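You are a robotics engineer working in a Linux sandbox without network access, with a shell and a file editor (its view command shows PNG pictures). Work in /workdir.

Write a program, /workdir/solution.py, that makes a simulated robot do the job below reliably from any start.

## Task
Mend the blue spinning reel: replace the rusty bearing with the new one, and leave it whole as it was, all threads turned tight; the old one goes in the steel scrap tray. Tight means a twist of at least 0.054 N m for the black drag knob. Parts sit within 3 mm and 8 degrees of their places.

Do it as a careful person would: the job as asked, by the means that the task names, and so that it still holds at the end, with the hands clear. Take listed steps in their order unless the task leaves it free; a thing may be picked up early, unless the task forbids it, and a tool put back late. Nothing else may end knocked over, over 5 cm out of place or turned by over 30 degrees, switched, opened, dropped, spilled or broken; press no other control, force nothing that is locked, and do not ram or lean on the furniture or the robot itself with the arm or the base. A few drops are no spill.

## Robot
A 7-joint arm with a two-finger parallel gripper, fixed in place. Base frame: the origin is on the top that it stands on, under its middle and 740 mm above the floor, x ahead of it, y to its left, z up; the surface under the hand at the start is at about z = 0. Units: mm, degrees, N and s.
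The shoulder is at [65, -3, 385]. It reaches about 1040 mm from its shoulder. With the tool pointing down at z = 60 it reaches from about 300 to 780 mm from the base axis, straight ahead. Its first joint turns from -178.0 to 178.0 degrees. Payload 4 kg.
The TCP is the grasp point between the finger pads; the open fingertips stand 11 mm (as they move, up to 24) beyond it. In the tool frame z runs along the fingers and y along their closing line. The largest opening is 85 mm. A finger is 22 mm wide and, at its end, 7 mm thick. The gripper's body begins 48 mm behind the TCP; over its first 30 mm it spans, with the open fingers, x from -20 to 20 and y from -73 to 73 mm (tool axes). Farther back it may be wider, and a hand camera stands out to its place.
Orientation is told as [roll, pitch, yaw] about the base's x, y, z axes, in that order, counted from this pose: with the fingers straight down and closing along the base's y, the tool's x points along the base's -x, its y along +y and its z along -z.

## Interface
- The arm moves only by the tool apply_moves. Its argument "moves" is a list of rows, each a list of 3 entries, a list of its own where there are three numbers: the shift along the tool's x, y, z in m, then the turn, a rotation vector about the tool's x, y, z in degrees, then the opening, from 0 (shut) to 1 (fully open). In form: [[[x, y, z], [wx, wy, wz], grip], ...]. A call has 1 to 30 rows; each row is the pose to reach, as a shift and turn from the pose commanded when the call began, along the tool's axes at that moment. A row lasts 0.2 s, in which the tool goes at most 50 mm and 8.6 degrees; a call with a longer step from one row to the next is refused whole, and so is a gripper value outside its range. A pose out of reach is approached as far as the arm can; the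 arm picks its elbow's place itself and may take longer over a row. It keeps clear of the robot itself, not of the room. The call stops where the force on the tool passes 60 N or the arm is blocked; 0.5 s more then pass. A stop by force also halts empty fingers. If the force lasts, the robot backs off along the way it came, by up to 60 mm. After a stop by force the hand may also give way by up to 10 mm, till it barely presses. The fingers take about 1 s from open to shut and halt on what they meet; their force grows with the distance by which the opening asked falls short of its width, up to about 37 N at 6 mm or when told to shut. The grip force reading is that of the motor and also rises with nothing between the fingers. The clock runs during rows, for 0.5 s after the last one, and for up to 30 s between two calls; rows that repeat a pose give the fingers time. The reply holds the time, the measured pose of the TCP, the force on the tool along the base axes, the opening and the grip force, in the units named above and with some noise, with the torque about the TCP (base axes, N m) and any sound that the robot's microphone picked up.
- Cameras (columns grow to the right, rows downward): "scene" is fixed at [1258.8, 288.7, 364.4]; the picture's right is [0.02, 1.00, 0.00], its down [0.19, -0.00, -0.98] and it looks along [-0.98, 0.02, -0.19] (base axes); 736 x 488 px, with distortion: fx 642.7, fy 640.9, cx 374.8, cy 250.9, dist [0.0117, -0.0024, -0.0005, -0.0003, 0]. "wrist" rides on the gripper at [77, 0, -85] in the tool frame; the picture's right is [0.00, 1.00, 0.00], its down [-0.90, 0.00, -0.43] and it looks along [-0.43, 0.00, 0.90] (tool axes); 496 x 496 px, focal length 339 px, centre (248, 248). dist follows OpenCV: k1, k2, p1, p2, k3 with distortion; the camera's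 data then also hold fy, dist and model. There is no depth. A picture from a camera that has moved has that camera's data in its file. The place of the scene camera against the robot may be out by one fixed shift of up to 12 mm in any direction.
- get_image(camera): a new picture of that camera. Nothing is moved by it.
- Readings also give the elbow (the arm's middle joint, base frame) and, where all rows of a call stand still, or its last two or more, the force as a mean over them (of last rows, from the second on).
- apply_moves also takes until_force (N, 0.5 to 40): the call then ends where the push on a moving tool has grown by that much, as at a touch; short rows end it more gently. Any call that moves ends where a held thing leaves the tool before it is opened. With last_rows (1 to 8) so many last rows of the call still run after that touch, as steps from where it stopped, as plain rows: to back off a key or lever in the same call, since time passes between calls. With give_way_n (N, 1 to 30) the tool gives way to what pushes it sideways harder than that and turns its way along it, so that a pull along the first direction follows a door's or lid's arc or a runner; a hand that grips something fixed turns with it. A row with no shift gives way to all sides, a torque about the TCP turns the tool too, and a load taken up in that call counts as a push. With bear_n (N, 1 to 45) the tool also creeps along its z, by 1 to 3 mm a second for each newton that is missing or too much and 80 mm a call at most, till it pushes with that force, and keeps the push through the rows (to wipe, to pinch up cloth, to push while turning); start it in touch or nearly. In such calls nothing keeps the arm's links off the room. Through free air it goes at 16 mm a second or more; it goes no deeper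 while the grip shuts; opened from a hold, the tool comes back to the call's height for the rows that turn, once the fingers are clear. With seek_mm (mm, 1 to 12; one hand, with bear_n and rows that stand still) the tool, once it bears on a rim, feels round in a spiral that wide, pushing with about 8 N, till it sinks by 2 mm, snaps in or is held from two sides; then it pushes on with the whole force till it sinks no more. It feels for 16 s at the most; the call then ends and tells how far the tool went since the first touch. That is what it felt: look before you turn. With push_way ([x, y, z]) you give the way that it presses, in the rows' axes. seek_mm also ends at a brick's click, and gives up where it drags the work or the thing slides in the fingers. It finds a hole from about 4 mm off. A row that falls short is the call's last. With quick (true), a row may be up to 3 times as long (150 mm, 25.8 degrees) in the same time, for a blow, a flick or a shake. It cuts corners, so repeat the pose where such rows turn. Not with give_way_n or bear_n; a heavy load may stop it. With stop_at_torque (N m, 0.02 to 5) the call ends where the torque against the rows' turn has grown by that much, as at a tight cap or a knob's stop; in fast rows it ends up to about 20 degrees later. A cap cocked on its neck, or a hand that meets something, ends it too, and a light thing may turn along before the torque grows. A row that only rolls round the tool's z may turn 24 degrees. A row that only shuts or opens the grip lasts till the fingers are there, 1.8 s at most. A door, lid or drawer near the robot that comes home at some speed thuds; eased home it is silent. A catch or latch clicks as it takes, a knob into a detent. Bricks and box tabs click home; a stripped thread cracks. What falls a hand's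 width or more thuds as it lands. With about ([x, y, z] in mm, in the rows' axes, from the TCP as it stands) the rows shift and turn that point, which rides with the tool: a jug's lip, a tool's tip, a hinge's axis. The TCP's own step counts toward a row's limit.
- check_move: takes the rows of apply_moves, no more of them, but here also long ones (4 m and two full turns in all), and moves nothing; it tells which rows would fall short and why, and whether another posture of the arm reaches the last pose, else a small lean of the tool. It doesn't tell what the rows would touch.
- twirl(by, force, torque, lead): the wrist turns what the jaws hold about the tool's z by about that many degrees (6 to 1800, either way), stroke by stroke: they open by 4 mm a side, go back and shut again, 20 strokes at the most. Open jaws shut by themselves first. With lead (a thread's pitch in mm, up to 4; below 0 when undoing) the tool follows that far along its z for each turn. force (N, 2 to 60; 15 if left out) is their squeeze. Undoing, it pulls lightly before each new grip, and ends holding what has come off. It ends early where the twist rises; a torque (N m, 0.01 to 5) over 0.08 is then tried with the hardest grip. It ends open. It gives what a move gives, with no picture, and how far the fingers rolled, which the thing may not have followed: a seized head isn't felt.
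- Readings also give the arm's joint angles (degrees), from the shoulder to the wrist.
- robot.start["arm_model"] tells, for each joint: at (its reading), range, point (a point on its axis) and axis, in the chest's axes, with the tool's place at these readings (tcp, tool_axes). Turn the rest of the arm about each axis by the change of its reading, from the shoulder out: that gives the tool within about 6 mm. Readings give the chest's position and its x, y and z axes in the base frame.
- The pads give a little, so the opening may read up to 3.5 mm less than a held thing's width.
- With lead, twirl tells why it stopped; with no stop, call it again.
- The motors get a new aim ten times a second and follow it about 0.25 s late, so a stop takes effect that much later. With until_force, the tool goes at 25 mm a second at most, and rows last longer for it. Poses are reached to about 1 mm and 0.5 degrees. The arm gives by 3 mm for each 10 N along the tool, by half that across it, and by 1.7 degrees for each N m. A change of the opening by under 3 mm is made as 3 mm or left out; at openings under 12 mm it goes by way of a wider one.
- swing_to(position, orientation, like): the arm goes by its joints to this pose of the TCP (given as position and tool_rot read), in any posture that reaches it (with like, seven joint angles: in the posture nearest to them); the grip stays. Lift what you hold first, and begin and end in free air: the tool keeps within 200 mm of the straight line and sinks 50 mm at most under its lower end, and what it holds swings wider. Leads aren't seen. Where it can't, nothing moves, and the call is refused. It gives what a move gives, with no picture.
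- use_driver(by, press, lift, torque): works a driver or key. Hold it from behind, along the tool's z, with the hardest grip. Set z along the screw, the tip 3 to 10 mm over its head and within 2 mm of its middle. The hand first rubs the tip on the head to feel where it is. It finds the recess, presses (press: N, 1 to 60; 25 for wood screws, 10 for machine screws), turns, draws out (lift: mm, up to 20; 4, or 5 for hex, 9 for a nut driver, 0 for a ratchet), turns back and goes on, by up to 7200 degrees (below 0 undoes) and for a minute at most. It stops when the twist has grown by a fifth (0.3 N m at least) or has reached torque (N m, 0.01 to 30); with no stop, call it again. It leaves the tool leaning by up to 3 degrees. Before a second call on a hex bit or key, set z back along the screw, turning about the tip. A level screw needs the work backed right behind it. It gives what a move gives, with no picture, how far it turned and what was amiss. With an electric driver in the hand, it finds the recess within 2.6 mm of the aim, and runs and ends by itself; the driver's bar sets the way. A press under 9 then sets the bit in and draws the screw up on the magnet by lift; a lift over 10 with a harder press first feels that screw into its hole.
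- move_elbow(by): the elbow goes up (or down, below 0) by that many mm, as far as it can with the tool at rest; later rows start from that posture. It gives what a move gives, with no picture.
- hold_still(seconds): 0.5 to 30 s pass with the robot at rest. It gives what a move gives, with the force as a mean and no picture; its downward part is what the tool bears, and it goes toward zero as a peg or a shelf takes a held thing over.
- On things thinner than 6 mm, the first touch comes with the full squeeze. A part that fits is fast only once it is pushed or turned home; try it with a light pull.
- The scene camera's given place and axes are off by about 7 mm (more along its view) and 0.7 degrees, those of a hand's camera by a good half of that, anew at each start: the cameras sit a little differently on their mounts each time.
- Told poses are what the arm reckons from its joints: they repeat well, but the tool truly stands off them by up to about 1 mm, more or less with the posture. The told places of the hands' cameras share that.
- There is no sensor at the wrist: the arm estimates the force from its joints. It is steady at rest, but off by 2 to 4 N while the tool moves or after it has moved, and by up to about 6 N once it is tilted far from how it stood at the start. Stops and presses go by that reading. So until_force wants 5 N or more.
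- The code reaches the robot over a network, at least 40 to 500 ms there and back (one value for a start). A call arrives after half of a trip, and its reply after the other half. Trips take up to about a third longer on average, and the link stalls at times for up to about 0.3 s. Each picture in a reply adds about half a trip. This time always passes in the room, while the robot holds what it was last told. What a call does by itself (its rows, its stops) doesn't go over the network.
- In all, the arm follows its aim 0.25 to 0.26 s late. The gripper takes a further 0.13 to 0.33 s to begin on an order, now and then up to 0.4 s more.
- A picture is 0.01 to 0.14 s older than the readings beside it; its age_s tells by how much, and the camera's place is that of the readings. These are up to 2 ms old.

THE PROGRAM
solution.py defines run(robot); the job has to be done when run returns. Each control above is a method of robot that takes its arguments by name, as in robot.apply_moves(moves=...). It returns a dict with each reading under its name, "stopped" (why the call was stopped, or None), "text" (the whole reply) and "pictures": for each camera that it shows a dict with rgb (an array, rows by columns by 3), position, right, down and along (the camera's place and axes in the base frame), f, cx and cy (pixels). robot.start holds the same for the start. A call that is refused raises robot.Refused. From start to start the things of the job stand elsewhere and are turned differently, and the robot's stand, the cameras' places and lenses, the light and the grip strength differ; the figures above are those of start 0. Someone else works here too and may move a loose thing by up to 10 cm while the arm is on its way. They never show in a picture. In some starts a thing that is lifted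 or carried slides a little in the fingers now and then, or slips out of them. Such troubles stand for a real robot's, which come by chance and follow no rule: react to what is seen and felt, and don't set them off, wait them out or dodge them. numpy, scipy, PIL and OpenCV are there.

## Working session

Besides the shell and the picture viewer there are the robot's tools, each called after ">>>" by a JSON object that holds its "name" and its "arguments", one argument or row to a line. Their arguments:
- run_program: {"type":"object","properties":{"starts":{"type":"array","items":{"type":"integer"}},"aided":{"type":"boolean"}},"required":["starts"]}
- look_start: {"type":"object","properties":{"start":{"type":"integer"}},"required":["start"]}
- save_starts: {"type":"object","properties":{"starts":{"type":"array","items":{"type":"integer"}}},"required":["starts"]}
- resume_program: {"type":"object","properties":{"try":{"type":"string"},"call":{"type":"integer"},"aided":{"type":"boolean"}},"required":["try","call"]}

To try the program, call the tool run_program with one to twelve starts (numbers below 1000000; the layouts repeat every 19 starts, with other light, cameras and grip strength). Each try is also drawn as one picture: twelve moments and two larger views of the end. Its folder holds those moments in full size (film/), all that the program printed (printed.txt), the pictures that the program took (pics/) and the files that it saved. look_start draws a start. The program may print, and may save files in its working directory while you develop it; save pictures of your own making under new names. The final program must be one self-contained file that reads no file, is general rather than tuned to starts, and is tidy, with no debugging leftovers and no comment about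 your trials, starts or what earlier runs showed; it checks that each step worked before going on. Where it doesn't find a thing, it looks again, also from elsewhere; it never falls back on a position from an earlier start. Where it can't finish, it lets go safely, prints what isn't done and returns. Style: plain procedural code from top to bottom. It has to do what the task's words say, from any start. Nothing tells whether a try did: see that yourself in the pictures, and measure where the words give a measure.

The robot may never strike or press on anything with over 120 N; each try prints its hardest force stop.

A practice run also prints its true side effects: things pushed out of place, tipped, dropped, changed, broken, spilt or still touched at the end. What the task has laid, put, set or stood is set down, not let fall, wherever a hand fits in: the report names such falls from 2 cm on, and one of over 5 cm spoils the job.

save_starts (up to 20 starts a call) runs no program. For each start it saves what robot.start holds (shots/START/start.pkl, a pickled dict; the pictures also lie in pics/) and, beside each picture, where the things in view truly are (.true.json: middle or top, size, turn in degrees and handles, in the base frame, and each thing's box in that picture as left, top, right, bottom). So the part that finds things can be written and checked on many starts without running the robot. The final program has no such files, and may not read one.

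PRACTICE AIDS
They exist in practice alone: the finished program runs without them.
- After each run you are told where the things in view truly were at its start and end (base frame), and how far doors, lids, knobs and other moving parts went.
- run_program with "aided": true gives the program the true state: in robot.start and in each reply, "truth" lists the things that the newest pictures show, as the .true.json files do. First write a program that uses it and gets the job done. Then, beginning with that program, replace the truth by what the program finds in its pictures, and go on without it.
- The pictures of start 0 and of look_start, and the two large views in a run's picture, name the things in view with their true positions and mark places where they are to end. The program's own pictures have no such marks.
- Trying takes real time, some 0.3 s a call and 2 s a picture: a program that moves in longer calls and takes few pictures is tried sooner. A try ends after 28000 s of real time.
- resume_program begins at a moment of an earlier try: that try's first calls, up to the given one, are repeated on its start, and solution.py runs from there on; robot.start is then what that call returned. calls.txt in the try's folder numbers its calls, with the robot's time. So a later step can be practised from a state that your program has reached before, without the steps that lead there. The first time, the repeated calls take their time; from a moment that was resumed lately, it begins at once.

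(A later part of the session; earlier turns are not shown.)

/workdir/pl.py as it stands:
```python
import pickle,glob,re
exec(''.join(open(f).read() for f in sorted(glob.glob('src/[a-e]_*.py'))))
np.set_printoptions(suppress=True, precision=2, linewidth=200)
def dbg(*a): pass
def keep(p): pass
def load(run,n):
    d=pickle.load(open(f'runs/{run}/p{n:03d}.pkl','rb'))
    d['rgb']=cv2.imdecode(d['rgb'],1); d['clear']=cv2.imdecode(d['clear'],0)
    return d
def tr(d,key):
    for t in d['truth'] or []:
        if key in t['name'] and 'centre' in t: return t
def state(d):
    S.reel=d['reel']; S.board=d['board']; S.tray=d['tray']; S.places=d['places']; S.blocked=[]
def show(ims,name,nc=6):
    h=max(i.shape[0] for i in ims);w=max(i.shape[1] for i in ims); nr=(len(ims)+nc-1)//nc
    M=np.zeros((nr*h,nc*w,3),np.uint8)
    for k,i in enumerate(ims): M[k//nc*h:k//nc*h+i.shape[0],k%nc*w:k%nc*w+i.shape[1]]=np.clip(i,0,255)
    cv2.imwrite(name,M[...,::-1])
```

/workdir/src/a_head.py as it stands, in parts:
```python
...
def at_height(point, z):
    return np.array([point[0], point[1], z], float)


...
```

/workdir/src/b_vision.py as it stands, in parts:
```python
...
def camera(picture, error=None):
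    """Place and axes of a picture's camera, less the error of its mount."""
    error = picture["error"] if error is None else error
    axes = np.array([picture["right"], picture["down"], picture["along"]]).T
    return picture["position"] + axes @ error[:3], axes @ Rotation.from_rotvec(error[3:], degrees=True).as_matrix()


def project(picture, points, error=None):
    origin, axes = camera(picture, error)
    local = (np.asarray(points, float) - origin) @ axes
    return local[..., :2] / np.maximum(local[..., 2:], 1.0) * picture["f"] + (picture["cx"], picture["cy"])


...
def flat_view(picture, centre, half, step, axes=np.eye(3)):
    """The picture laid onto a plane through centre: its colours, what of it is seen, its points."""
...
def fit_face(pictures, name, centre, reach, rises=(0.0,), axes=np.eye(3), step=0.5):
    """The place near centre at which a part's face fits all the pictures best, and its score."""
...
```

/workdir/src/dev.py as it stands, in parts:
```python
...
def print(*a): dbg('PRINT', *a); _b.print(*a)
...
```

```bash
cd /workdir; awk '/===== screw/{f=1} f' runs/015_start8/log.txt | cut -c1-250 | head -50; echo; grep -v -E "^   \.|touch$" runs/015_start14/log.txt | cut -c1-200 | head -40
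```

```text
===== screw the drag knob tight
   . apply 4  456.50 (1012) [509.1, 406.9, 231.7] [0.1, 0.0, -109.8] F [0.0, -0.4, 0.9] Tz -0.08 w 68.00 j [41, -3, 26]
PIC 44 new [490, 365, 133] t0 y-35 | spool [491, 365, 148] t0 y-175 | knob [532, 470, 22] t0 y-80 | rusty [341, 342, 22] t0 y169 | reel [524, 345, 94] t0 y180 | tray [340, 345, 24] t0 y-180
  likely drag knob 0.93 [531.75 469.52  19.  ]
  likely drag knob 0.49 [341.99 338.13  19.  ]
   . apply 4  459.10 (1016) [544.2, 515.0, 231.9] [0.1, -0.1, -109.8] F [-0.3, -0.2, 0.8] Tz -0.08 w 68.00 j [46, -2, 23]
PIC 45 new [490, 365, 133] t0 y-35 | spool [491, 365, 148] t0 y-175 | knob [532, 470, 22] t0 y-80 | reel [524, 345, 94] t0 y180 | tray [340, 345, 24] t0 y-180
  lie drag knob 0.97 1.09 [531.65 470.27  19.  ] [531.54 470.53  19.  ] 0 0
  is_part drag knob [531.54 470.53  19.  ] [0. 0. 1.] [0.63 0.68] [0.56 0.78]
grasp drag knob offset=[ 0.   0.  21.4] yaw=280.22 lean=0 slide=0 bite=3 room=16.38 cost=1.20 hold=10.80 width=6.50 opening=24.00 square=True
   . apply 5  462.70 (1021) [531.5, 470.4, 230.5] [0.0, -0.2, -79.8] F [0.0, -0.7, 0.5] Tz 0.00 w 68.00 j [43, -7, 52]
   . apply 1  463.80 (1022) [531.1, 471.2, 232.0] [-0.3, 0.2, -79.8] F [0.0, -0.4, -0.1] Tz 0.06 w 68.00 j [42, -8, 53]
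   . apply 1  465.40 (1024) [531.2, 471.1, 231.8] [-0.4, 0.2, -79.8] F [-0.1, -0.1, -0.7] Tz 0.05 w 30.00 j [42, -8, 53]
   . apply 4  467.10 (1026) [531.4, 471.7, 101.6] [-0.4, 0.2, -79.8] F [1.2, 1.2, 1.2] Tz 0.02 w 30.00 j [43, -6, 53]
PIC 46 new [490, 365, 133] t0 y-35 | spool [491, 365, 148] t0 y-175 | knob [532, 470, 22] t0 y-80 | reel [524, 345, 94] t0 y180 | tray [340, 345, 24] t0 y-180
  is_part drag knob [531.52 470.39  19.  ] [0. 0. 1.] [0.57 0.68] [0.82 0.78]
   . apply 1  468.80 (1029) [531.2, 471.2, 101.4] [-0.3, 0.2, -79.0] F [-0.6, -1.0, -0.6] Tz 0.03 w 30.00 j [43, -6, 54]
   . apply 1  470.30 (1031) [531.1, 471.2, 101.2] [-0.3, 0.2, -79.0] F [-0.5, -0.9, -0.5] Tz 0.03 w 23.90 j [43, -6, 54]
   . apply 1  471.30 (1032) [531.1, 471.4, 81.4] [-0.3, 0.2, -79.0] F [-0.8, -0.2, 0.1] Tz 0.03 w 23.90 j [43, -6, 54]
   . apply 9 {'until_force': 7.0} 474.80 (1036) [531.1, 471.4, 46.8] [-0.3, 0.2, -79.0] F [-0.7, -1.3, 0.6] Tz 0.09 w 23.90 j [43, -6, 54]
   . apply 1  476.80 (1040) [531.2, 471.4, 47.1] [-0.3, 0.2, -79.0] F [0.0, -1.3, 0.8] Tz 0.07 w 6.90 j [43, -6, 54]
   . apply 4  478.70 (1045) [531.0, 471.2, 71.9] [-0.3, 0.2, -79.0] F [-0.2, 0.9, 0.6] Tz -0.06 w 6.40 j [43, -6, 54]
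   . apply 7  480.90 (1049) [531.1, 470.8, 233.2] [-0.4, 0.2, -79.0] F [-0.6, -1.0, 0.5] Tz -0.06 w 6.40 j [42, -7, 54]
   . apply 6  482.50 (1053) [534.5, 393.3, 233.4] [0.0, 0.5, -53.4] F [-0.6, 0.5, 2.0] Tz -0.02 w 0.00 j [34, -13, 81]
     >> stopped in row 4: the held thing left the tool; the commanded pose is now the measured one
PRINT the drag knob slipped out of the fingers; trying again
   . apply 1  484.20 (1055) [534.4, 393.2, 233.2] [0.0, 0.6, -53.4] F [0.0, 0.9, 0.1] Tz -0.07 w 30.00 j [33, -13, 81]
   . apply 2  485.40 (1057) [495.0, 358.0, 242.2] [0.1, 0.1, -53.3] F [0.6, -1.4, -0.6] Tz -0.14 w 30.00 j [32, -14, 80]
PIC 47 new [490, 365, 133] t0 y-35 | spool [491, 365, 148] t0 y-175 | knob [533, 337, 40] t0 y-72 | rusty [341, 342, 22] t0 y169 | reel [524, 345, 94] t0 y180 | tray [340, 345, 24] t0 y-180
   . apply 3  487.60 (1060) [539.6, 299.1, 242.1] [0.0, 0.2, -53.3] F [-0.5, -0.8, 0.6] Tz -0.02 w 30.00 j [24, -14, 87]
PIC 48 new [490, 365, 133] t0 y-35 | gear [490, 365, 141] t0 y-178 | spool [491, 365, 148] t0 y-175 | knob [533, 337, 40] t0 y-72 | reel [524, 345, 94] t0 y180 | tray [340, 345, 24] t0 y-180
height on shaft drag knob [-2.71  4.47  5.  ] 0.03 0.70
   . apply 2  489.80 (1065) [574.2, 340.6, 231.6] [-0.1, 0.0, -53.3] F [-0.9, -0.8, 0.2] Tz 0.04 w 30.00 j [27, -14, 87]
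PIC 49 new [490, 365, 133] t0 y-35 | spool [491, 365, 148] t0 y-175 | knob [533, 337, 40] t0 y-72 | rusty [341, 342, 22] t0 y169 | reel [524, 345, 94] t0 y180 | tray [340, 345, 24] t0 y-180
  likely drag knob 0.66 [531.76 332.5   19.  ]
   . apply 16  494.60 (1071) [587.1, 339.2, 231.8] [-0.3, 0.0, -173.5] F [-0.5, -0.7, 1.4] Tz 0.01 w 30.00 j [38, 14, -19]
PIC 50 new [490, 365, 133] t0 y-35 | spool [491, 365, 148] t0 y-175 | knob [533, 337, 40] t0 y-72 | reel [524, 345, 94] t0 y180 | tray [340, 345, 24] t0 y-180
  lie drag knob 0.67 0.79 [533.57 337.97  39.  ] [534.11 338.34  40.5 ] 0 0
  is_part drag knob [534.11 338.34  40.5 ] [0. 0. 1.] [0.52 0.66] [ 0.25 -0.1 ]
   . apply 9  502.10 (1085) [293.5, 437.5, 232.5] [-0.1, 0.0, -173.4] F [-0.5, -1.0, 0.3] Tz 0.12 w 30.00 j [71, 15, -46]
PIC 51 new [490, 365, 133] t0 y-35 | spool [491, 365, 148] t0 y-175 | knob [533, 337, 40] t0 y-72 | rusty [341, 342, 22] t0 y169 | tray [340, 345, 24] t0 y-180 | reel [524, 345, 94] t0 y180
   . apply 4  504.60 (1089) [294.5, 307.9, 232.0] [-0.2, -0.1, -173.4] F [-0.6, -0.6, -0.9] Tz -0.06 w 30.00 j [63, 15, -37]
PIC 52 new [490, 365, 133] t0 y-35 | spool [491, 365, 148] t0 y-175 | knob [533, 337, 40] t0 y-72 | rusty [341, 342, 22] t0 y169 | tray [340, 345, 24] t0 y-180 | reel [524, 345, 94] t0 y180
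  likely drag knob 0.51 [306.71 372.88  19.  ]
  likely drag knob 0.46 [369.89 373.2   19.  ]
   . apply 4  507.10 (1092) [357.0, 397.6, 231.5] [0.0, -0.4, -153.2] F [1.3, -0.8, -0.1] Tz 0.05 w 30.00 j [58, 8, -21]
PIC 53 new [490, 365, 133] t0 y-35 | spool [491, 365, 148] t0 y-175 | knob [533, 337, 40] t0 y-72 | rusty [341, 342, 22] t0 y169 | tray [340, 345, 24] t0 y-180 | reel [524, 345, 94] t0 y180
  lie drag knob 0.44 0.56 [310.07 370.2   33.  ] [310.44 370.14  34.5 ] 0 0
  is_part drag knob [310.44 370.14  34.5 ] [0. 0. 1.] [0.31 0.3 ] [0.29 0.23]
   . apply 6  513.80 (1104) [392.4, 424.7, 232.3] [0.0, -0.2, -113.6] F [-0.1, -0.7, -0.8] Tz 0.02 w 30.00 j [52, 0, 14]

===== find the reel, the tray and the new bearing
PIC 1 new [705, 108, 18] t0 y114 | spool [548, 32, 148] t0 y45 | knob [548, 32, 177] t0 y45 | reel [510, 22, 94] t0 y45 | tray [640, 152, 24] t0 y45
PIC 2 new [705, 108, 18] t0 y114 | spool [548, 32, 148] t0 y45 | knob [548, 32, 177] t0 y45 | reel [510, 22, 94] t0 y45 | tray [640, 152, 24] t0 y45
PIC 3 new [705, 108, 18] t0 y114 | spool [548, 32, 148] t0 y45 | knob [548, 32, 177] t0 y45 | reel [510, 22, 94] t0 y45 | tray [640, 152, 24] t0 y45
PIC 4 new [705, 108, 18] t0 y114 | spool [548, 32, 148] t0 y45 | knob [548, 32, 177] t0 y45 | reel [510, 22, 94] t0 y45 | tray [640, 152, 24] t0 y45
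board 0.74 [551.2   11.86  44.  ] reel 1.40 [546.06  26.39  45.  ]
PIC 5 new [705, 108, 18] t0 y114 | spool [548, 32, 148] t0 y45 | knob [548, 32, 177] t0 y45 | reel [510, 22, 94] t0 y45 | tray [640, 152, 24] t0 y45
cal 0.79 [545.13  27.87 174.  ]
PIC 6 new [705, 108, 18] t0 y114 | spool [548, 32, 148] t0 y45 | knob [548, 32, 177] t0 y45 | reel [510, 22, 94] t0 y45 | tray [640, 152, 24] t0 y45
cal 0.53 [552.6   30.94 174.  ]
PIC 7 new [705, 108, 18] t0 y114 | spool [548, 32, 148] t0 y45 | knob [548, 32, 177] t0 y45 | reel [510, 22, 94] t0 y45 | tray [640, 152, 24] t0 y45
cal 0.45 [544.44  28.17 174.  ]
PIC 8 new [705, 108, 18] t0 y114 | spool [548, 32, 148] t0 y45 | knob [548, 32, 177] t0 y45 | reel [510, 22, 94] t0 y45 | tray [640, 152, 24] t0 y45
cal 0.52 [546.11  28.7  174.  ]
PIC 9 new [705, 108, 18] t0 y114 | spool [548, 32, 148] t0 y45 | knob [548, 32, 177] t0 y45 | reel [510, 22, 94] t0 y45 | tray [640, 152, 24] t0 y45
cal 0.53 [544.93  34.67 174.  ]
calibrated [ -3.35  -1.62  -2.06   0.15  -0.12  -0.03 548.28  32.24] [-0.43 -0.89 -0.48  0.09  0.55 -0.07  0.15  0.44 -0.84 -0.4  -0.51  0.52 -0.39 -0.09]
PIC 10 new [705, 108, 18] t0 y114 | spool [548, 32, 148] t0 y45 | knob [548, 32, 177] t0 y45 | tray [640, 152, 24] t0 y45 | reel [510, 22, 94] t0 y45
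tray 1.00 [640.59 155.02  50.  ]
PIC 11 new [705, 108, 18] t0 y114 | spool [548, 32, 148] t0 y45 | knob [548, 32, 177] t0 y45 | tray [640, 152, 24] t0 y45 | reel [510, 22, 94] t0 y45
tray again 0.99 [641.2  156.52  50.  ]
PIC 12 new [705, 108, 18] t0 y114 | spool [548, 32, 148] t0 y45 | knob [548, 32, 177] t0 y45 | tray [640, 152, 24] t0 y45 | reel [510, 22, 94] t0 y45
  likely new bearing 1.09 [705.74 109.7   23.  ]
PIC 13 new [705, 108, 18] t0 y114 | spool [548, 32, 148] t0 y45 | knob [548, 32, 177] t0 y45 | tray [640, 152, 24] t0 y45 | reel [510, 22, 94] t0 y45
  lie new bearing 1.10 1.22 [705.64 109.17  21.  ] [705.92 108.63  23.  ] 0 0
  is_part new bearing [705.92 108.63  23.  ] [0. 0. 1.] [0.75 0.79] [0.63 0.63]
===== take off the drag knob
PIC 14 new [705, 108, 18] t0 y114 | spool [548, 32, 148] t0 y45 | knob [548, 32, 177] t0 y45 | reel [510, 22, 94] t0 y45 | tray [640, 152, 24] t0 y45
  is_part drag knob [549.11  32.48 174.  ] [0. 0. 1.] [0.15] [0.54]
PIC 15 new [705, 108, 18] t0 y114 | spool [548, 32, 148] t0 y45 | knob [548, 32, 177] t0 y45 | reel [510, 22, 94] t0 y45 | tray [640, 152, 24] t0 y45
  is_part drag knob [549.11  32.48 174.  ] [0. 0. 1.] [0.17] [0.54]
PIC 16 new [705, 108, 18] t0 y114 | spool [548, 32, 148] t0 y45 | knob [548, 32, 177] t0 y45 | reel [510, 22, 94] t0 y45 | tray [640, 152, 24] t0 y45
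board 0.74 [553.98  16.39  45.  ] reel 1.40 [547.75  31.77  46.  ]
PIC 17 new [705, 108, 18] t0 y114 | spool [548, 32, 148] t0 y45 | knob [548, 32, 177] t0 y45 | reel [510, 22, 94] t0 y45 | tray [640, 152, 24] t0 y45
  is_part drag knob [549.    32.74 174.  ] [0. 0. 1.] [0.17] [0.55]
PIC 18 new [705, 108, 18] t0 y114 | spool [548, 32, 148] t0 y45 | knob [548, 32, 177] t0 y45 | reel [510, 22, 94] t0 y45 | tray [640, 152, 24] t0 y45
  is_part drag knob [549.    32.74 174.  ] [0. 0. 1.] [0.15] [0.59]
PRINT the drag knob was not seen on the reel; trying again
PIC 19 new [705, 108, 18] t0 y114 | spool [548, 32, 148] t0 y45 | knob [548, 32, 177] t0 y45 | reel [510, 22, 94] t0 y45 | tray [640, 152, 24] t0 y45
  is_part drag knob [549.06  32.55 174.  ] [0. 0. 1.] [0.17] [0.6]
```

View /workdir/runs/015_start8/film.png

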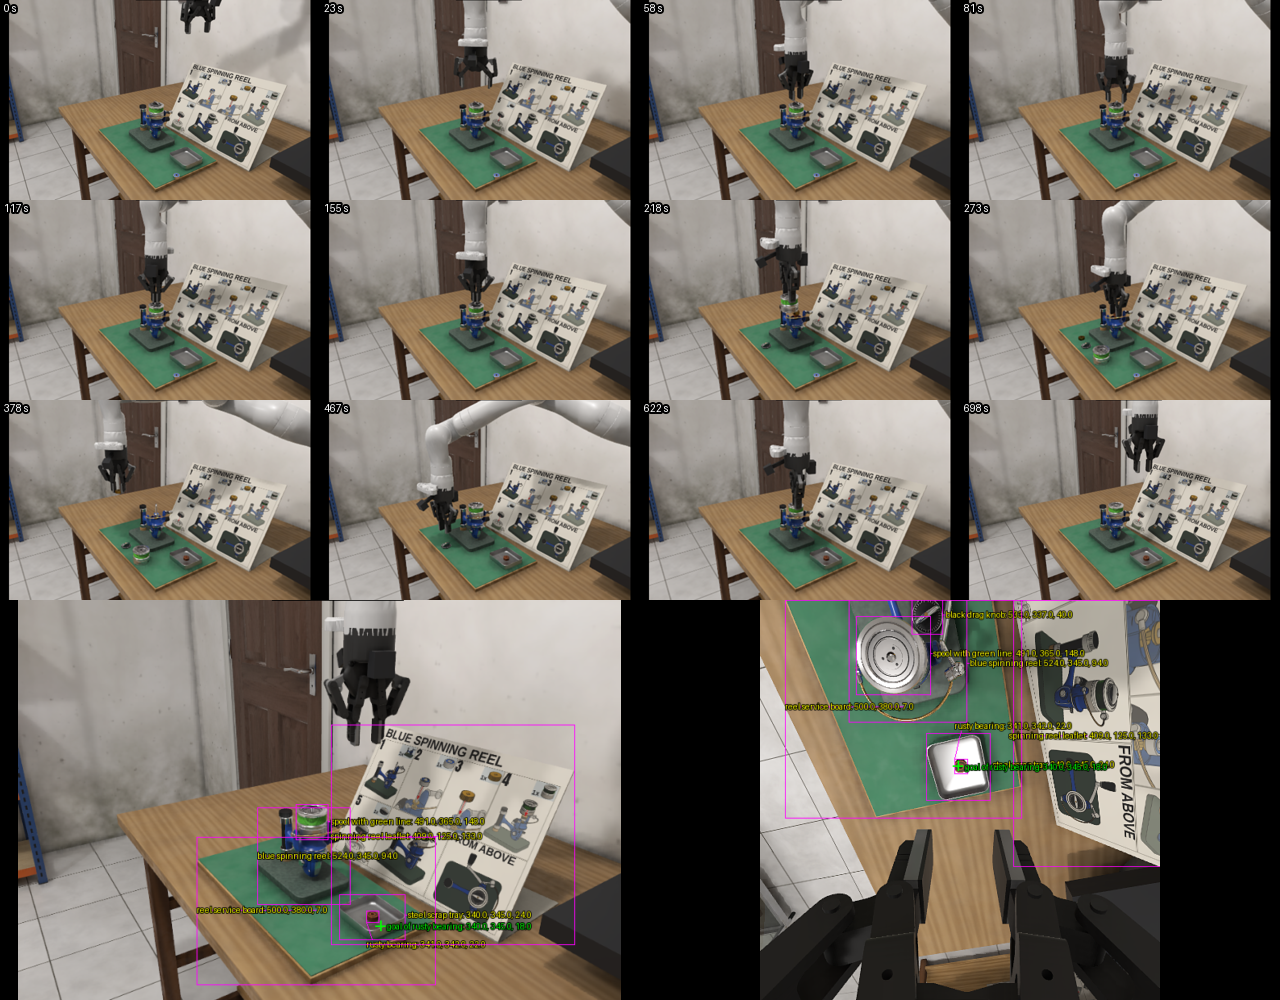

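```bash
cd /workdir && cat > t6.py <<'E'
from pl import *
ims=[]
for run,ns,k in (('015_start14',(5,6,7,8,9,14),'knob'),):
    for n in ns:
        d=load(run,n); c=np.array(tr(d,k)['centre'],float); c[2]-=3
        ims.append(cv2.resize(flat_view(d,np.array(c,float),31,0.25)[0],(248,248)))
show(ims,'m1.png')
show([load('015_start8',n)['rgb'] for n in (47,49,50)]+[load('015_start6',n)['rgb'] for n in (38,39,40)],'m2.png',3)
a=cv2.imread('m1.png');b=cv2.imread('m2.png'); cv2.imwrite('m.png',np.vstack([a,b]))
E
python3 t6.py; grep -v -E "^   \.|touch$" runs/015_start6/log.txt | awk '/===== fit the click/{f=1} f' | cut -c1-260 | head -24
```

```text
===== fit the click gear
PIC 34 new [477, 244, 133] t0 y-15 | gear [549, 360, 18] t0 y15 | spool [529, 141, 38] t0 y29 | knob [599, 225, 22] t0 y30 | reel [439, 234, 94] t0 y45 | tray [711, 288, 24] t0 y-79
  likely click gear 1.13 [549.63 359.69  23.  ]
PIC 35 new [477, 244, 133] t0 y-15 | gear [549, 360, 18] t0 y15 | spool [529, 141, 38] t0 y29 | knob [599, 225, 22] t0 y30 | rusty [700, 288, 22] t0 y105 | tray [711, 288, 24] t0 y-79 | reel [439, 234, 94] t0 y45
  lie click gear 1.17 1.29 [549.69 359.68  21.  ] [550.   359.39  23.  ] 0 0
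  is_part click gear [550.   359.39  23.  ] [0. 0. 1.] [0.78 0.78] [0.87 0.74]
grasp click gear offset=[ 0.    0.   21.09] yaw=105.10 lean=0 slide=0 bite=3 room=16.13 cost=1.21 hold=4.50 width=24.30 opening=36.00 square=True
PIC 36 new [477, 244, 133] t0 y-15 | gear [549, 360, 18] t0 y15 | spool [529, 141, 38] t0 y29 | knob [599, 225, 22] t0 y30 | reel [439, 234, 94] t0 y45 | tray [711, 288, 24] t0 y-79
  is_part click gear [549.   359.38  23.  ] [0. 0. 1.] [0.66 0.65] [0.85 0.64]
PRINT the fingers closed to 0.0 mm and missed the click gear; trying again
PIC 37 new [477, 244, 133] t0 y-15 | gear [526, 306, 18] t0 y18 | spool [529, 141, 38] t0 y29 | knob [599, 225, 22] t0 y30 | reel [439, 234, 94] t0 y45 | tray [711, 288, 24] t0 y-79
  likely click gear 1.13 [525.4  305.87  23.  ]
PIC 38 new [477, 244, 133] t0 y-15 | gear [526, 306, 18] t0 y18 | spool [529, 141, 38] t0 y29 | knob [599, 225, 22] t0 y30 | rusty [700, 288, 22] t0 y105 | reel [439, 234, 94] t0 y45 | tray [711, 288, 24] t0 y-79
  lie click gear 1.13 1.25 [525.5  305.51  21.  ] [525.93 305.47  23.  ] 0 0
  is_part click gear [525.93 305.47  23.  ] [0. 0. 1.] [0.75 0.76] [0.88 0.72]
PRINT there is no room to grip the click gear; trying again
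PIC 39 new [477, 244, 133] t0 y-15 | gear [526, 306, 18] t0 y18 | spool [529, 141, 38] t0 y29 | knob [599, 225, 22] t0 y30 | reel [439, 234, 94] t0 y45 | tray [711, 288, 24] t0 y-79
  likely click gear 1.12 [525.71 305.8   23.  ]
PIC 40 new [477, 244, 133] t0 y-15 | gear [526, 306, 18] t0 y18 | spool [529, 141, 38] t0 y29 | knob [599, 225, 22] t0 y30 | rusty [700, 288, 22] t0 y105 | reel [439, 234, 94] t0 y45 | tray [711, 288, 24] t0 y-79
  lie click gear 1.16 1.28 [525.89 305.84  21.  ] [526.23 305.62  23.  ] 0 0
  is_part click gear [526.23 305.62  23.  ] [0. 0. 1.] [0.79 0.77] [0.87 0.74]
PRINT there is no room to grip the click gear; trying again
PIC 41 new [477, 244, 133] t0 y-15 | gear [526, 306, 18] t0 y18 | spool [529, 141, 38] t0 y29 | knob [599, 225, 22] t0 y30 | reel [439, 234, 94] t0 y45 | tray [711, 288, 24] t0 y-79
  likely click gear 1.11 [525.72 305.94  23.  ]
```

View /workdir/m.png

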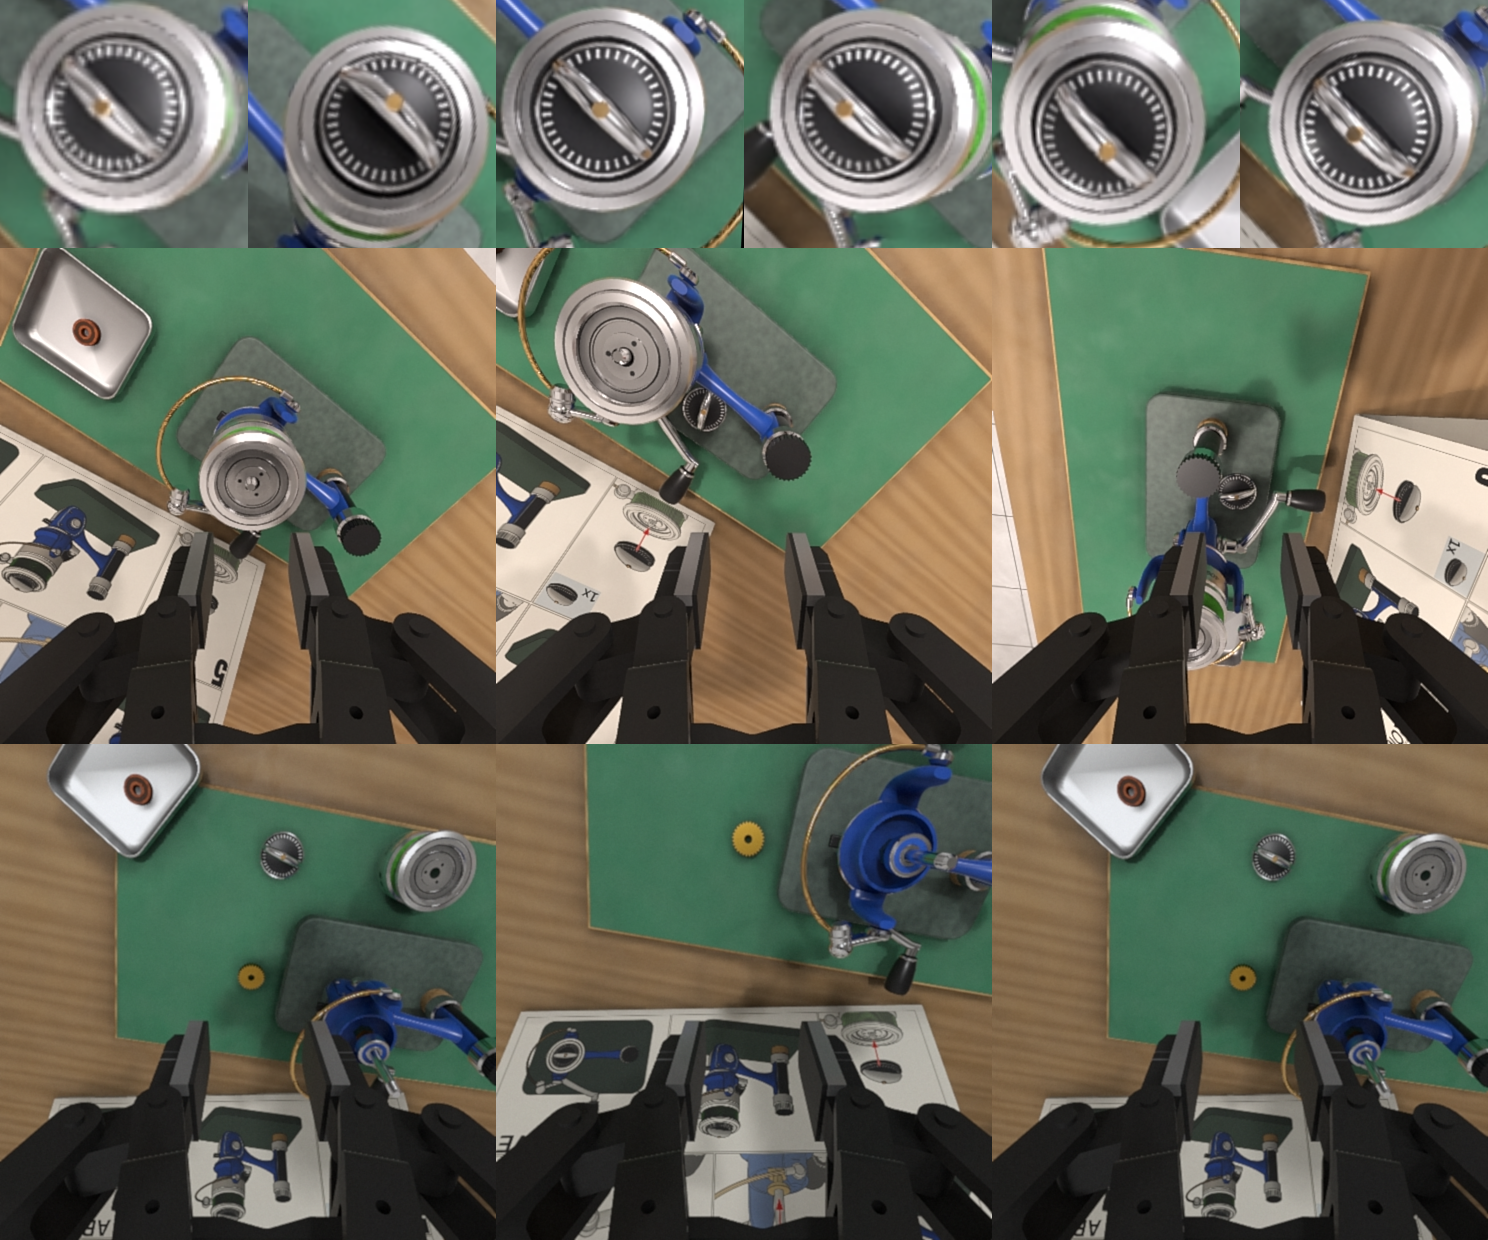

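```bash
cd /workdir && python3 - <<'E'
import json
for s in range(19):
    t={}
    for c in ['scene','wrist']:
        for x in json.load(open(f'shots/{s}/pics/000_{c}.true.json'))['things']: t[x['name']]=x
    print(s,' | '.join(f"{k.split()[-1]} {v.get('size')}" for k,v in sorted(t.items()) if 'size' in v).replace('.0',''))
E
cat > t6.py <<'E'
from pl import *
ims=[]
runs=sorted(x[5:] for x in glob.glob('runs/01[345]_*'))
for run in runs:
    if run=='013_start0': continue
    d=load(run,7); c=np.array(tr(d,'knob')['centre'],float); c[2]=174
    im=flat_view(d,c,31,0.25)[0]; cv2.putText(im,run[9:],(3,20),0,.7,(255,255,0),2); ims.append(im)
show(ims,'m.png')
E
python3 t6.py
```

```text
0 knob [35, 35, 16] | reel [179, 156, 160] | bearing [20, 20, 9] | board [440, 250, 14] | scrap [84, 74] | leaflet [420, 193, 265] | line [57, 55, 47]
1 knob [35, 35, 16] | bearing [20, 20, 9] | scrap [84, 74] | line [57, 55, 47] | tray [90, 80, 20]
2 knob [35, 35, 16] | reel [179, 156, 160] | bearing [20, 20, 9] | board [440, 250, 14] | scrap [84, 74] | leaflet [420, 193, 265] | line [57, 55, 47]
3 knob [35, 35, 16] | reel [179, 156, 160] | bearing [20, 20, 9] | board [440, 250, 14] | scrap [84, 74] | leaflet [420, 193, 265] | line [57, 55, 47]
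4 knob [35, 35, 16] | reel [179, 156, 160] | bearing [20, 20, 9] | board [440, 250, 14] | scrap [84, 74] | leaflet [420, 193, 265] | line [57, 55, 47]
5 knob [35, 35, 16] | reel [179, 156, 160] | bearing [20, 20, 9] | scrap [84, 74] | line [57, 55, 47]
6 knob [35, 35, 16] | bearing [20, 20, 9] | scrap [84, 74] | line [57, 55, 47]
7 knob [35, 35, 16] | reel [179, 156, 160] | bearing [20, 20, 9] | board [440, 250, 14] | scrap [84, 74] | leaflet [420, 193, 265] | line [57, 55, 47] | tray [90, 80, 20]
8 knob [35, 35, 16] | reel [179, 156, 160] | bearing [20, 20, 9] | scrap [84, 74] | leaflet [420, 193, 265] | line [57, 55, 47]
9 knob [35, 35, 16] | reel [179, 156, 160] | bearing [20, 20, 9] | board [440, 250, 14] | scrap [84, 74] | line [57, 55, 47]
10 knob [35, 35, 16] | reel [179, 156, 160] | bearing [20, 20, 9] | board [440, 250, 14] | scrap [84, 74] | leaflet [420, 193, 265] | line [57, 55, 47] | tray [90, 80, 20]
11 knob [35, 35, 16] | reel [179, 156, 160] | bearing [20, 20, 9] | board [440, 250, 14] | scrap [84, 74] | leaflet [420, 193, 265] | line [57, 55, 47] | tray [90, 80, 20]
12 knob [35, 35, 16] | reel [179, 156, 160] | bearing [20, 20, 9] | board [440, 250, 14] | scrap [84, 74] | line [57, 55, 47]
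13 knob [35, 35, 16] | bearing [20, 20, 9] | scrap [84, 74] | line [57, 55, 47] | tray [90, 80, 20]
14 knob [35, 35, 16] | reel [179, 156, 160] | bearing [20, 20, 9] | board [440, 250, 14] | scrap [84, 74] | leaflet [420, 193, 265] | line [57, 55, 47] | tray [90, 80, 20]
15 knob [35, 35, 16] | bearing [20, 20, 9] | scrap [84, 74] | leaflet [420, 193, 265] | line [57, 55, 47]
16 knob [35, 35, 16] | reel [179, 156, 160] | bearing [20, 20, 9] | scrap [84, 74] | leaflet [420, 193, 265] | line [57, 55, 47]
17 knob [35, 35, 16] | reel [179, 156, 160] | bearing [20, 20, 9] | board [440, 250, 14] | scrap [84, 74] | leaflet [420, 193, 265] | line [57, 55, 47] | tray [90, 80, 20]
18 knob [35, 35, 16] | bearing [20, 20, 9] | scrap [84, 74] | line [57, 55, 47] | tray [90, 80, 20]
```

View /workdir/m.png

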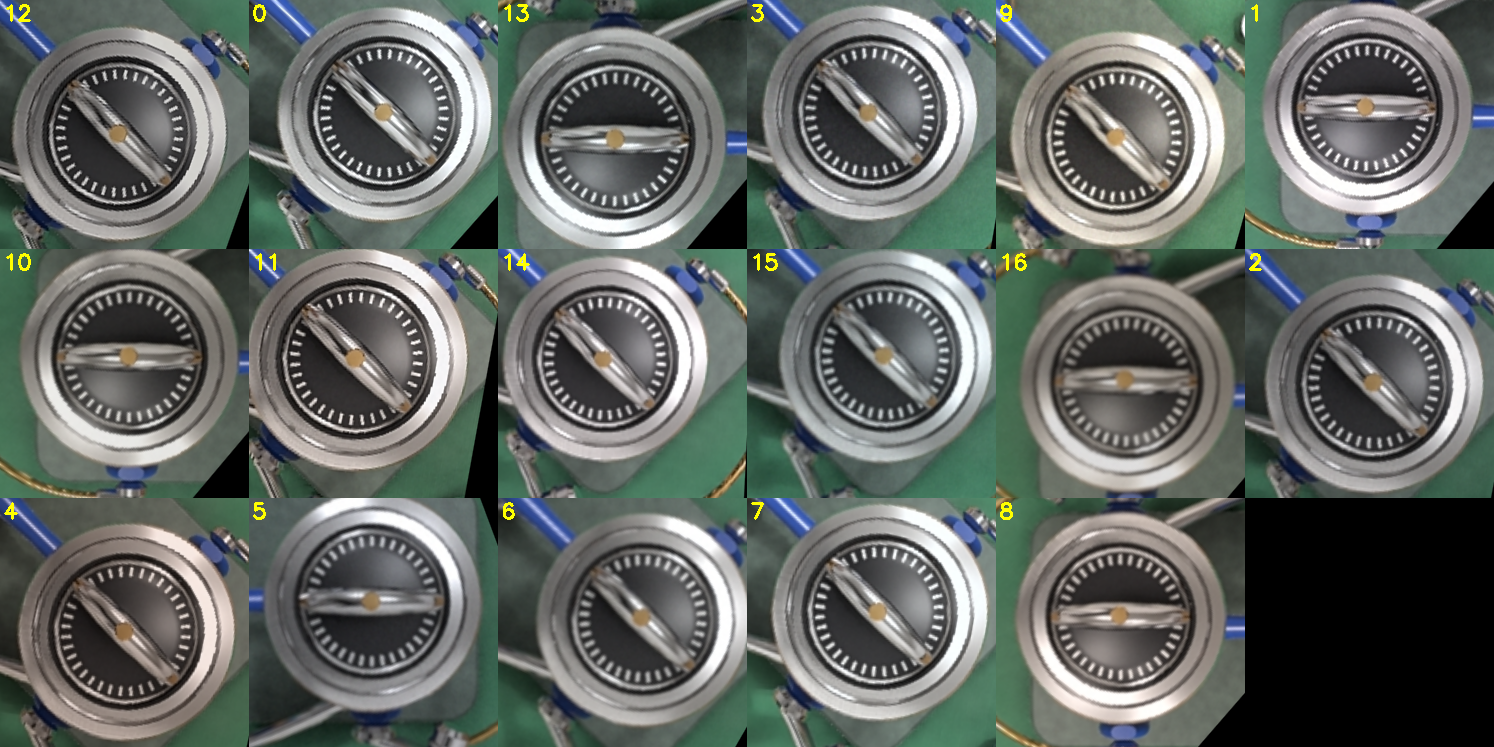

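```bash
cd /workdir && python3 - <<'E'
from pl import *
for s in range(19):
    p=pickle.load(open(f'shots/{s}/start.pkl','rb')); w=p['pictures']['wrist']
    R=Rotation.from_euler('xyz',p['tool_rot'],degrees=True).as_matrix()@np.diag([-1,1,-1.])
    print(s,{k:v for k,v in w.items() if k not in('rgb','position','right','down','along')},w['rgb'].shape,R.T@(np.array(w['position'])-p['position']),R.T@w['along'])
E
grep -H -E "^cal" runs/01[45]_*/log.txt | grep calibrated | cut -c1-170;  grep -H -E "^cal " runs/01[45]_*/log.txt | awk '{print $1,$2}' | sed 's/runs.01._start//;s/.log.txt:cal//' | paste - - - - -
```

```text
0 {'f': 338.8, 'cx': 248.0, 'cy': 248.0, 'age_s': 0.027} (496, 496, 3) [ 77.65   0.41 -84.34] [-0.43  0.    0.9 ]
1 {'f': 338.8, 'cx': 248.0, 'cy': 248.0, 'age_s': 0.074} (496, 496, 3) [ 76.61  -0.21 -84.27] [-0.43 -0.    0.9 ]
2 {'f': 338.8, 'cx': 248.0, 'cy': 248.0, 'age_s': 0.033} (496, 496, 3) [ 77.2   0.4 -84.2] [-0.43  0.    0.9 ]
3 {'f': 338.8, 'cx': 248.0, 'cy': 248.0, 'age_s': 0.039} (496, 496, 3) [ 76.4   0.2 -84.3] [-0.43 -0.    0.9 ]
4 {'f': 338.8, 'cx': 248.0, 'cy': 248.0, 'age_s': 0.101} (496, 496, 3) [ 76.05   0.1  -84.33] [-0.43  0.    0.9 ]
5 {'f': 338.8, 'cx': 248.0, 'cy': 248.0, 'age_s': 0.036} (496, 496, 3) [ 76.8  -0.7 -84.3] [-0.43  0.    0.9 ]
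6 {'f': 338.8, 'cx': 248.0, 'cy': 248.0, 'age_s': 0.051} (496, 496, 3) [ 77.4   -0.45 -84.2 ] [-0.43 -0.    0.9 ]
7 {'f': 338.8, 'cx': 248.0, 'cy': 248.0, 'age_s': 0.077} (496, 496, 3) [ 77.2    0.43 -84.2 ] [-0.43 -0.    0.9 ]
8 {'f': 338.8, 'cx': 248.0, 'cy': 248.0, 'age_s': 0.084} (496, 496, 3) [ 77.2   0.3 -83.9] [-0.43  0.    0.9 ]
9 {'f': 338.8, 'cx': 248.0, 'cy': 248.0, 'age_s': 0.029} (496, 496, 3) [ 76.15   0.   -84.33] [-0.43  0.    0.9 ]
10 {'f': 338.8, 'cx': 248.0, 'cy': 248.0, 'age_s': 0.106} (496, 496, 3) [ 76.5  -0.3 -84.1] [-0.43  0.    0.9 ]
11 {'f': 338.8, 'cx': 248.0, 'cy': 248.0, 'age_s': 0.044} (496, 496, 3) [ 77.5   0.4 -84.2] [-0.43  0.    0.9 ]
12 {'f': 338.8, 'cx': 248.0, 'cy': 248.0, 'age_s': 0.037} (496, 496, 3) [ 77.3   -0.73 -83.9 ] [-0.43  0.    0.9 ]
13 {'f': 338.8, 'cx': 248.0, 'cy': 248.0, 'age_s': 0.019} (496, 496, 3) [ 77.65  -0.05 -84.24] [-0.43 -0.    0.9 ]
14 {'f': 338.8, 'cx': 248.0, 'cy': 248.0, 'age_s': 0.086} (496, 496, 3) [ 76.2   0.5 -84. ] [-0.43 -0.    0.9 ]
15 {'f': 338.8, 'cx': 248.0, 'cy': 248.0, 'age_s': 0.048} (496, 496, 3) [ 76.2    0.37 -84.3 ] [-0.43  0.    0.9 ]
16 {'f': 338.8, 'cx': 248.0, 'cy': 248.0, 'age_s': 0.035} (496, 496, 3) [ 77.25   0.4  -84.33] [-0.43  0.    0.9 ]
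17 {'f': 338.8, 'cx': 248.0, 'cy': 248.0, 'age_s': 0.042} (496, 496, 3) [ 77.7  -0.1 -84.2] [-0.43  0.    0.9 ]
18 {'f': 338.8, 'cx': 248.0, 'cy': 248.0, 'age_s': 0.041} (496, 496, 3) [ 77.4  -0.3 -84.5] [-0.43  0.    0.9 ]
runs/014_start0/log.txt:calibrated [ -4.21   0.02   0.31  -0.02  -0.05   0.03 406.79 315.25] [ 0.06  0.12  0.31 -0.06  0.11 -0.   -0.45  0.36 -0.16 -0.39 -1.05  0.    0.0
runs/014_start13/log.txt:calibrated [  3.56  -1.42   6.92   0.08   0.07   0.05 489.65 364.74] [ 0.28 -0.3  -0.02 -0.23  0.14  0.24 -0.11 -0.02 -0.15  0.11  0.89 -0.35  1.
runs/014_start3/log.txt:calibrated [ -1.59  -0.96  -0.14   0.04   0.03  -0.1  619.19 101.97] [ 0.02 -0.13  0.13  0.44 -0.45  0.02 -0.02 -0.12  0.35 -0.25 -0.4  -0.24 -0.0
runs/014_start9/log.txt:calibrated [  3.35  -0.56  -0.38  -0.03   0.17  -0.09 583.66 138.07] [ 0.37  0.21 -0.15  0.32 -0.5  -0.07  0.2  -0.58  0.35  0.13  0.84 -0.14 -0.1
runs/015_start1/log.txt:calibrated [ -2.28  -2.17  -4.62  -0.04  -0.12   0.18 490.88 364.98] [-0.02  0.39 -0.39 -0.51  0.94 -0.26 -0.18  0.05 -0.35  0.44 -0.57 -0.54 -1.1
runs/015_start10/log.txt:calibrated [ -3.53  -2.68   1.46   0.08  -0.07   0.06 490.5  364.86] [ 0.01 -0.21 -0.07 -0.33  0.24  0.11 -0.02  0.2  -0.31  0.06 -0.88 -0.67  0.
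runs/015_start11/log.txt:calibrated [ -2.54  -5.45   2.83  -0.02   0.12  -0.11 617.74 102.65] [ 0.54  0.45  0.2   0.11 -0.7   0.04  0.06 -0.24  0.05 -0.32 -0.63 -1.36  0.
runs/015_start14/log.txt:calibrated [ -3.35  -1.62  -2.06   0.15  -0.12  -0.03 548.28  32.24] [-0.43 -0.89 -0.48  0.09  0.55 -0.07  0.15  0.44 -0.84 -0.4  -0.51  0.52 -0.
runs/015_start15/log.txt:calibrated [ -4.57   1.81  -0.46   0.01   0.01  -0.11 583.8  137.9 ] [ 0.08 -0.22  0.2   0.01 -0.53  0.01  0.33  0.47 -0.09 -0.25 -1.14  0.45 -0.
runs/015_start16/log.txt:calibrated [ -0.63   1.68  -0.81  -0.25   0.15   0.05 489.87 366.1 ] [ 1.53  2.54 -0.02 -0.6  -0.04 -0.21 -0.04  0.06 -0.54  0.11 -0.16  0.42 -0.
runs/015_start2/log.txt:calibrated [  1.72   0.79   3.98   0.06   0.09   0.01 618.23 103.04] [ 0.33 -0.39 -0.   -0.15 -0.05  0.23  0.03  0.06 -0.13  0.09  0.43  0.2   1. 
runs/015_start4/log.txt:calibrated [  2.27  -0.21   0.75  -0.03   0.03   0.04 548.61 102.82] [ 0.05  0.18 -0.12 -0.23  0.15  0.01  0.11 -0.11 -0.15  0.2   0.57 -0.05  0.1
runs/015_start5/log.txt:calibrated [  -4.49   -0.03    2.36    0.07   -0.06    0.04  510.31 -165.67] [ 0.05 -0.4  -0.24 -0.09  0.14  0.19  0.04 -0.13 -0.09  0.26 -1.12 -0
runs/015_start6/log.txt:calibrated [ -3.36   3.92   0.64  -0.15   0.07  -0.09 476.68 243.93] [ 0.43  0.56  0.11 -0.03 -0.53 -0.06  0.24 -0.03 -0.13 -0.1  -0.84  0.98  0.1
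runs/015_start7/log.txt:calibrated [ -3.37   1.45   1.83  -0.06  -0.13   0.03 618.04 103.44] [-0.35  0.19 -0.35 -0.26  0.24  0.06  0.5  -0.33 -0.25  0.45 -0.84  0.36  0.4
runs/015_start8/log.txt:calibrated [ -1.42   0.16  -3.93  -0.13   0.1   -0.   489.92 365.44] [ 0.71  0.85  0.1  -0.22 -0.2  -0.3  -0.08  0.24 -0.22 -0.11 -0.36  0.04 -0.9
0 0.89	0 0.74	0 0.89	0 0.90	0 0.86
13 0.88	13 0.86	13 0.93	13 0.91	13 0.82
3 0.87	3 0.79	3 0.89	3 0.92	3 0.95
9 0.80	9 0.68	9 0.86	9 0.92	9 0.85
1 0.70	1 0.74	1 0.70	1 0.73	1 0.68
10 0.70	10 0.95	10 0.94	10 1.00	10 0.80
11 0.71	11 0.81	11 0.90	11 0.94	11 0.94
14 0.79	14 0.53	14 0.45	14 0.52	14 0.53
15 0.89	15 0.75	15 0.82	15 0.83	15 0.80
16 0.77	16 0.78	16 0.83	16 0.78	16 0.78
2 0.86	2 0.82	2 0.96	2 0.95	2 0.95
4 0.89	4 0.80	4 0.97	4 0.98	4 0.95
5 0.88	5 0.73	5 0.90	5 0.88	5 0.87
6 0.88	6 0.72	6 0.81	6 0.77	6 0.66
7 0.84	7 0.79	7 0.93	7 0.92	7 0.93
8 0.69	8 0.70	8 0.71	8 0.74	8 0.71
```

```bash
cd /workdir && cat > t9.py <<'E'
from pl import *
runs=sorted(x[5:] for x in glob.glob('runs/01[345]_*'))
def along_ray(p,name,near,reach,rises):
    ray=(camera(p)[0]-near)/(camera(p)[0]-near)[2]
    r=[fit_face([p],name,near+ray*x,reach) for x in rises]
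    s=np.array([a for a,b in r]); i=int(np.clip(s.argmax(),1,len(s)-2)); d=(s[i+1]-s[i-1])/(2*(2*s[i]-s[i-1]-s[i+1])+1e-9)
    return s.max(), r[i][1]+ray*np.clip(d,-1,1)*(rises[1]-rises[0])
for run in runs:
    if run=='013_start0': continue
    V=[]; out=[]
    for n in range(5,10):
        d=load(run,n); c=np.array(tr(d,'knob')['centre'],float); c[2]=174
        s,f=along_ray(d,'drag knob',c,10,np.arange(-20,21,2.)); s2,f2=along_ray(d,'spool',at_height(c,172),10,np.arange(-20,21,2.))
        V.append((d,f,f2)); out.append('%.2f %5.1f (%5.1f)'%(s,f[2]-174,f2[2]-172))
    def misses(x,w):
        r=[]
        for p,f,f2 in V[1:]:
            t=np.array([x[6],x[7],174]); r+= [project(p,t,x[:6])-project(p,f),[w*(np.linalg.norm(t-camera(p,x[:6])[0])-np.linalg.norm(f-camera(p)[0]))]]
        p,f,_=V[0]; r.append(project(p,t,x[:6])-project(p,f))
        return np.concatenate([*r,x[:3]/4,x[3:6]/.3])
    a=least_squares(misses,np.r_[np.zeros(6),c[:2]],args=(0,),loss='soft_l1'); b=least_squares(misses,np.r_[np.zeros(6),c[:2]],args=(.4,),loss='soft_l1')
    dz=lambda x: (camera(V[2][0],x[:6])[0]-camera(V[2][0])[0])[2]
    print(run[9:].ljust(2),' | '.join(out),'dz par %.1f both %.1f'%(dz(a.x),dz(b.x)),b.x[:6],b.x[6:]-c[:2])
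E
python3 t9.py
```

```text
12 0.80  13.0 ( -5.3) | 0.79  -3.6 ( -1.1) | 0.92  -4.4 ( -5.8) | 0.99  -3.2 ( 18.2) | 0.93  -3.0 (  1.4) dz par -0.6 both 1.6 [ 2.55 -0.33 -1.94 -0.07 -0.15  0.09] [-0.   -0.04]
0  0.79  13.1 ( -5.5) | 0.76  -3.1 (  3.5) | 0.96  -3.6 ( -5.6) | 1.00  -3.8 ( 17.3) | 0.93  -3.7 ( -1.1) dz par -0.1 both 1.7 [-4.2  -0.12 -1.95 -0.13 -0.08  0.02] [-0.08  0.46]
13 0.72  11.1 (  2.0) | 0.98   4.5 (  5.6) | 0.95   2.6 (  1.3) | 1.02   4.0 ( 20.0) | 0.91   4.1 (  7.1) dz par -6.7 both -5.1 [ 3.48 -1.35  4.97  0.05  0.14  0.06] [-0.17 -0.12]
3  0.85   2.1 ( -4.2) | 0.82  -1.9 (  1.2) | 0.96  -2.4 ( -4.4) | 0.92  -2.6 ( 16.1) | 1.00  -2.6 ( 16.3) dz par -0.4 both 1.1 [-1.62 -0.78 -1.63  0.07  0.03 -0.11] [ 0.3  -0.95]
9  0.88  -0.2 ( -3.8) | 0.72  -3.5 ( -2.4) | 0.95  -4.2 ( -5.1) | 0.95  -3.4 ( 18.4) | 0.91  -3.2 (  0.7) dz par 0.2 both 2.0 [ 3.42 -0.24 -2.4   0.02  0.17 -0.1 ] [0.85 0.11]
1  0.80  13.1 ( -8.5) | 0.99  -6.8 ( 13.4) | 0.93  -7.2 ( -8.6) | 0.97  -6.9 ( 13.2) | 0.86  -6.4 (  2.3) dz par 3.2 both 5.2 [-2.66 -2.03 -6.8  -0.1  -0.    0.15] [0.96 0.17]
10 0.77  13.0 (  2.6) | 0.96  -0.2 ( 19.2) | 0.94  -0.9 ( -2.2) | 1.00   0.4 ( 20.0) | 0.80   0.7 (  9.6) dz par -2.5 both -1.3 [-3.74 -2.89  0.04 -0.05  0.    0.07] [0.62 0.05]
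11 0.82   9.3 (  0.5) | 0.84   2.1 (  3.5) | 0.93   2.1 (  0.5) | 1.00   2.4 ( 20.0) | 0.96   2.8 ( 19.3) dz par -5.1 both -3.6 [-2.58 -5.26  1.5   0.01  0.13 -0.12] [-1.07 -0.34]
14 0.85  11.0 ( -5.4) | 0.85  -9.3 ( -6.9) | 0.94 -11.9 (-13.4) | 0.98 -10.5 ( -8.5) | 1.03 -10.8 (  9.6) dz par 7.6 both 9.2 [ -2.91  -1.67 -11.03  -0.05  -0.24  -0.03] [0.83 0.09]
15 0.88  -0.2 ( -4.9) | 0.79  -3.3 ( -1.1) | 0.94  -4.5 ( -6.3) | 0.92  -4.6 ( 17.7) | 0.89  -4.8 ( -2.5) dz par 1.2 both 2.8 [-4.57  1.98 -2.21  0.03  0.   -0.12] [0.88 0.04]
16 0.83  10.6 (  0.3) | 0.82  -3.7 ( -1.8) | 0.90  -3.5 ( -4.6) | 0.86  -4.5 ( -3.9) | 0.82  -2.0 ( -1.1) dz par 1.3 both 2.3 [-0.72  1.89 -1.61 -0.21  0.18  0.03] [-0.02  1.06]
2  0.89   4.1 ( -0.3) | 0.83  -0.1 (  1.9) | 0.95  -0.4 ( -2.0) | 0.96   0.0 ( 16.0) | 0.94   0.4 (  3.2) dz par -3.3 both -1.3 [1.74 0.95 1.85 0.06 0.09 0.01] [-0.67 -0.01]
4  0.90  13.1 ( -2.7) | 0.82  -1.6 (  0.4) | 0.94  -1.4 ( -2.9) | 0.98  -1.0 ( 18.3) | 0.97  -0.9 (  1.9) dz par -1.1 both 0.1 [ 2.45 -0.37 -0.27 -0.12 -0.02  0.04] [ 0.76 -0.19]
5  0.90   3.5 ( -0.7) | 0.74   0.5 (  7.5) | 0.89  -0.6 ( -2.5) | 0.86   0.4 ( 20.0) | 0.87  -0.7 (  3.0) dz par -2.1 both -0.9 [-4.52  0.15  1.02  0.1  -0.05  0.04] [ 0.42 -0.68]
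6  0.88  -0.8 ( -6.1) | 0.75  -3.7 (  4.0) | 0.92  -5.1 ( -5.8) | 0.87  -4.2 ( 17.8) | 0.83  -6.4 ( -0.8) dz par 1.9 both 3.3 [-3.31  4.37 -1.53 -0.09  0.07 -0.08] [-0.2  -0.04]
7  0.85  13.0 ( -3.5) | 0.82  -2.2 (  0.7) | 0.93  -1.6 ( -3.5) | 0.94  -2.2 ( -0.4) | 1.00  -2.4 ( -1.5) dz par -1.3 both 0.5 [-3.22  1.32  0.07 -0.17 -0.18  0.03] [-0.74  0.46]
8  0.80  13.1 ( -1.8) | 0.93  -7.3 ( -4.6) | 0.95  -7.2 ( -8.6) | 0.97  -6.8 ( -5.5) | 0.85  -6.3 (  7.5) dz par 3.3 both 5.1 [-1.77  0.33 -5.55 -0.14  0.18 -0.04] [0.01 0.48]
```

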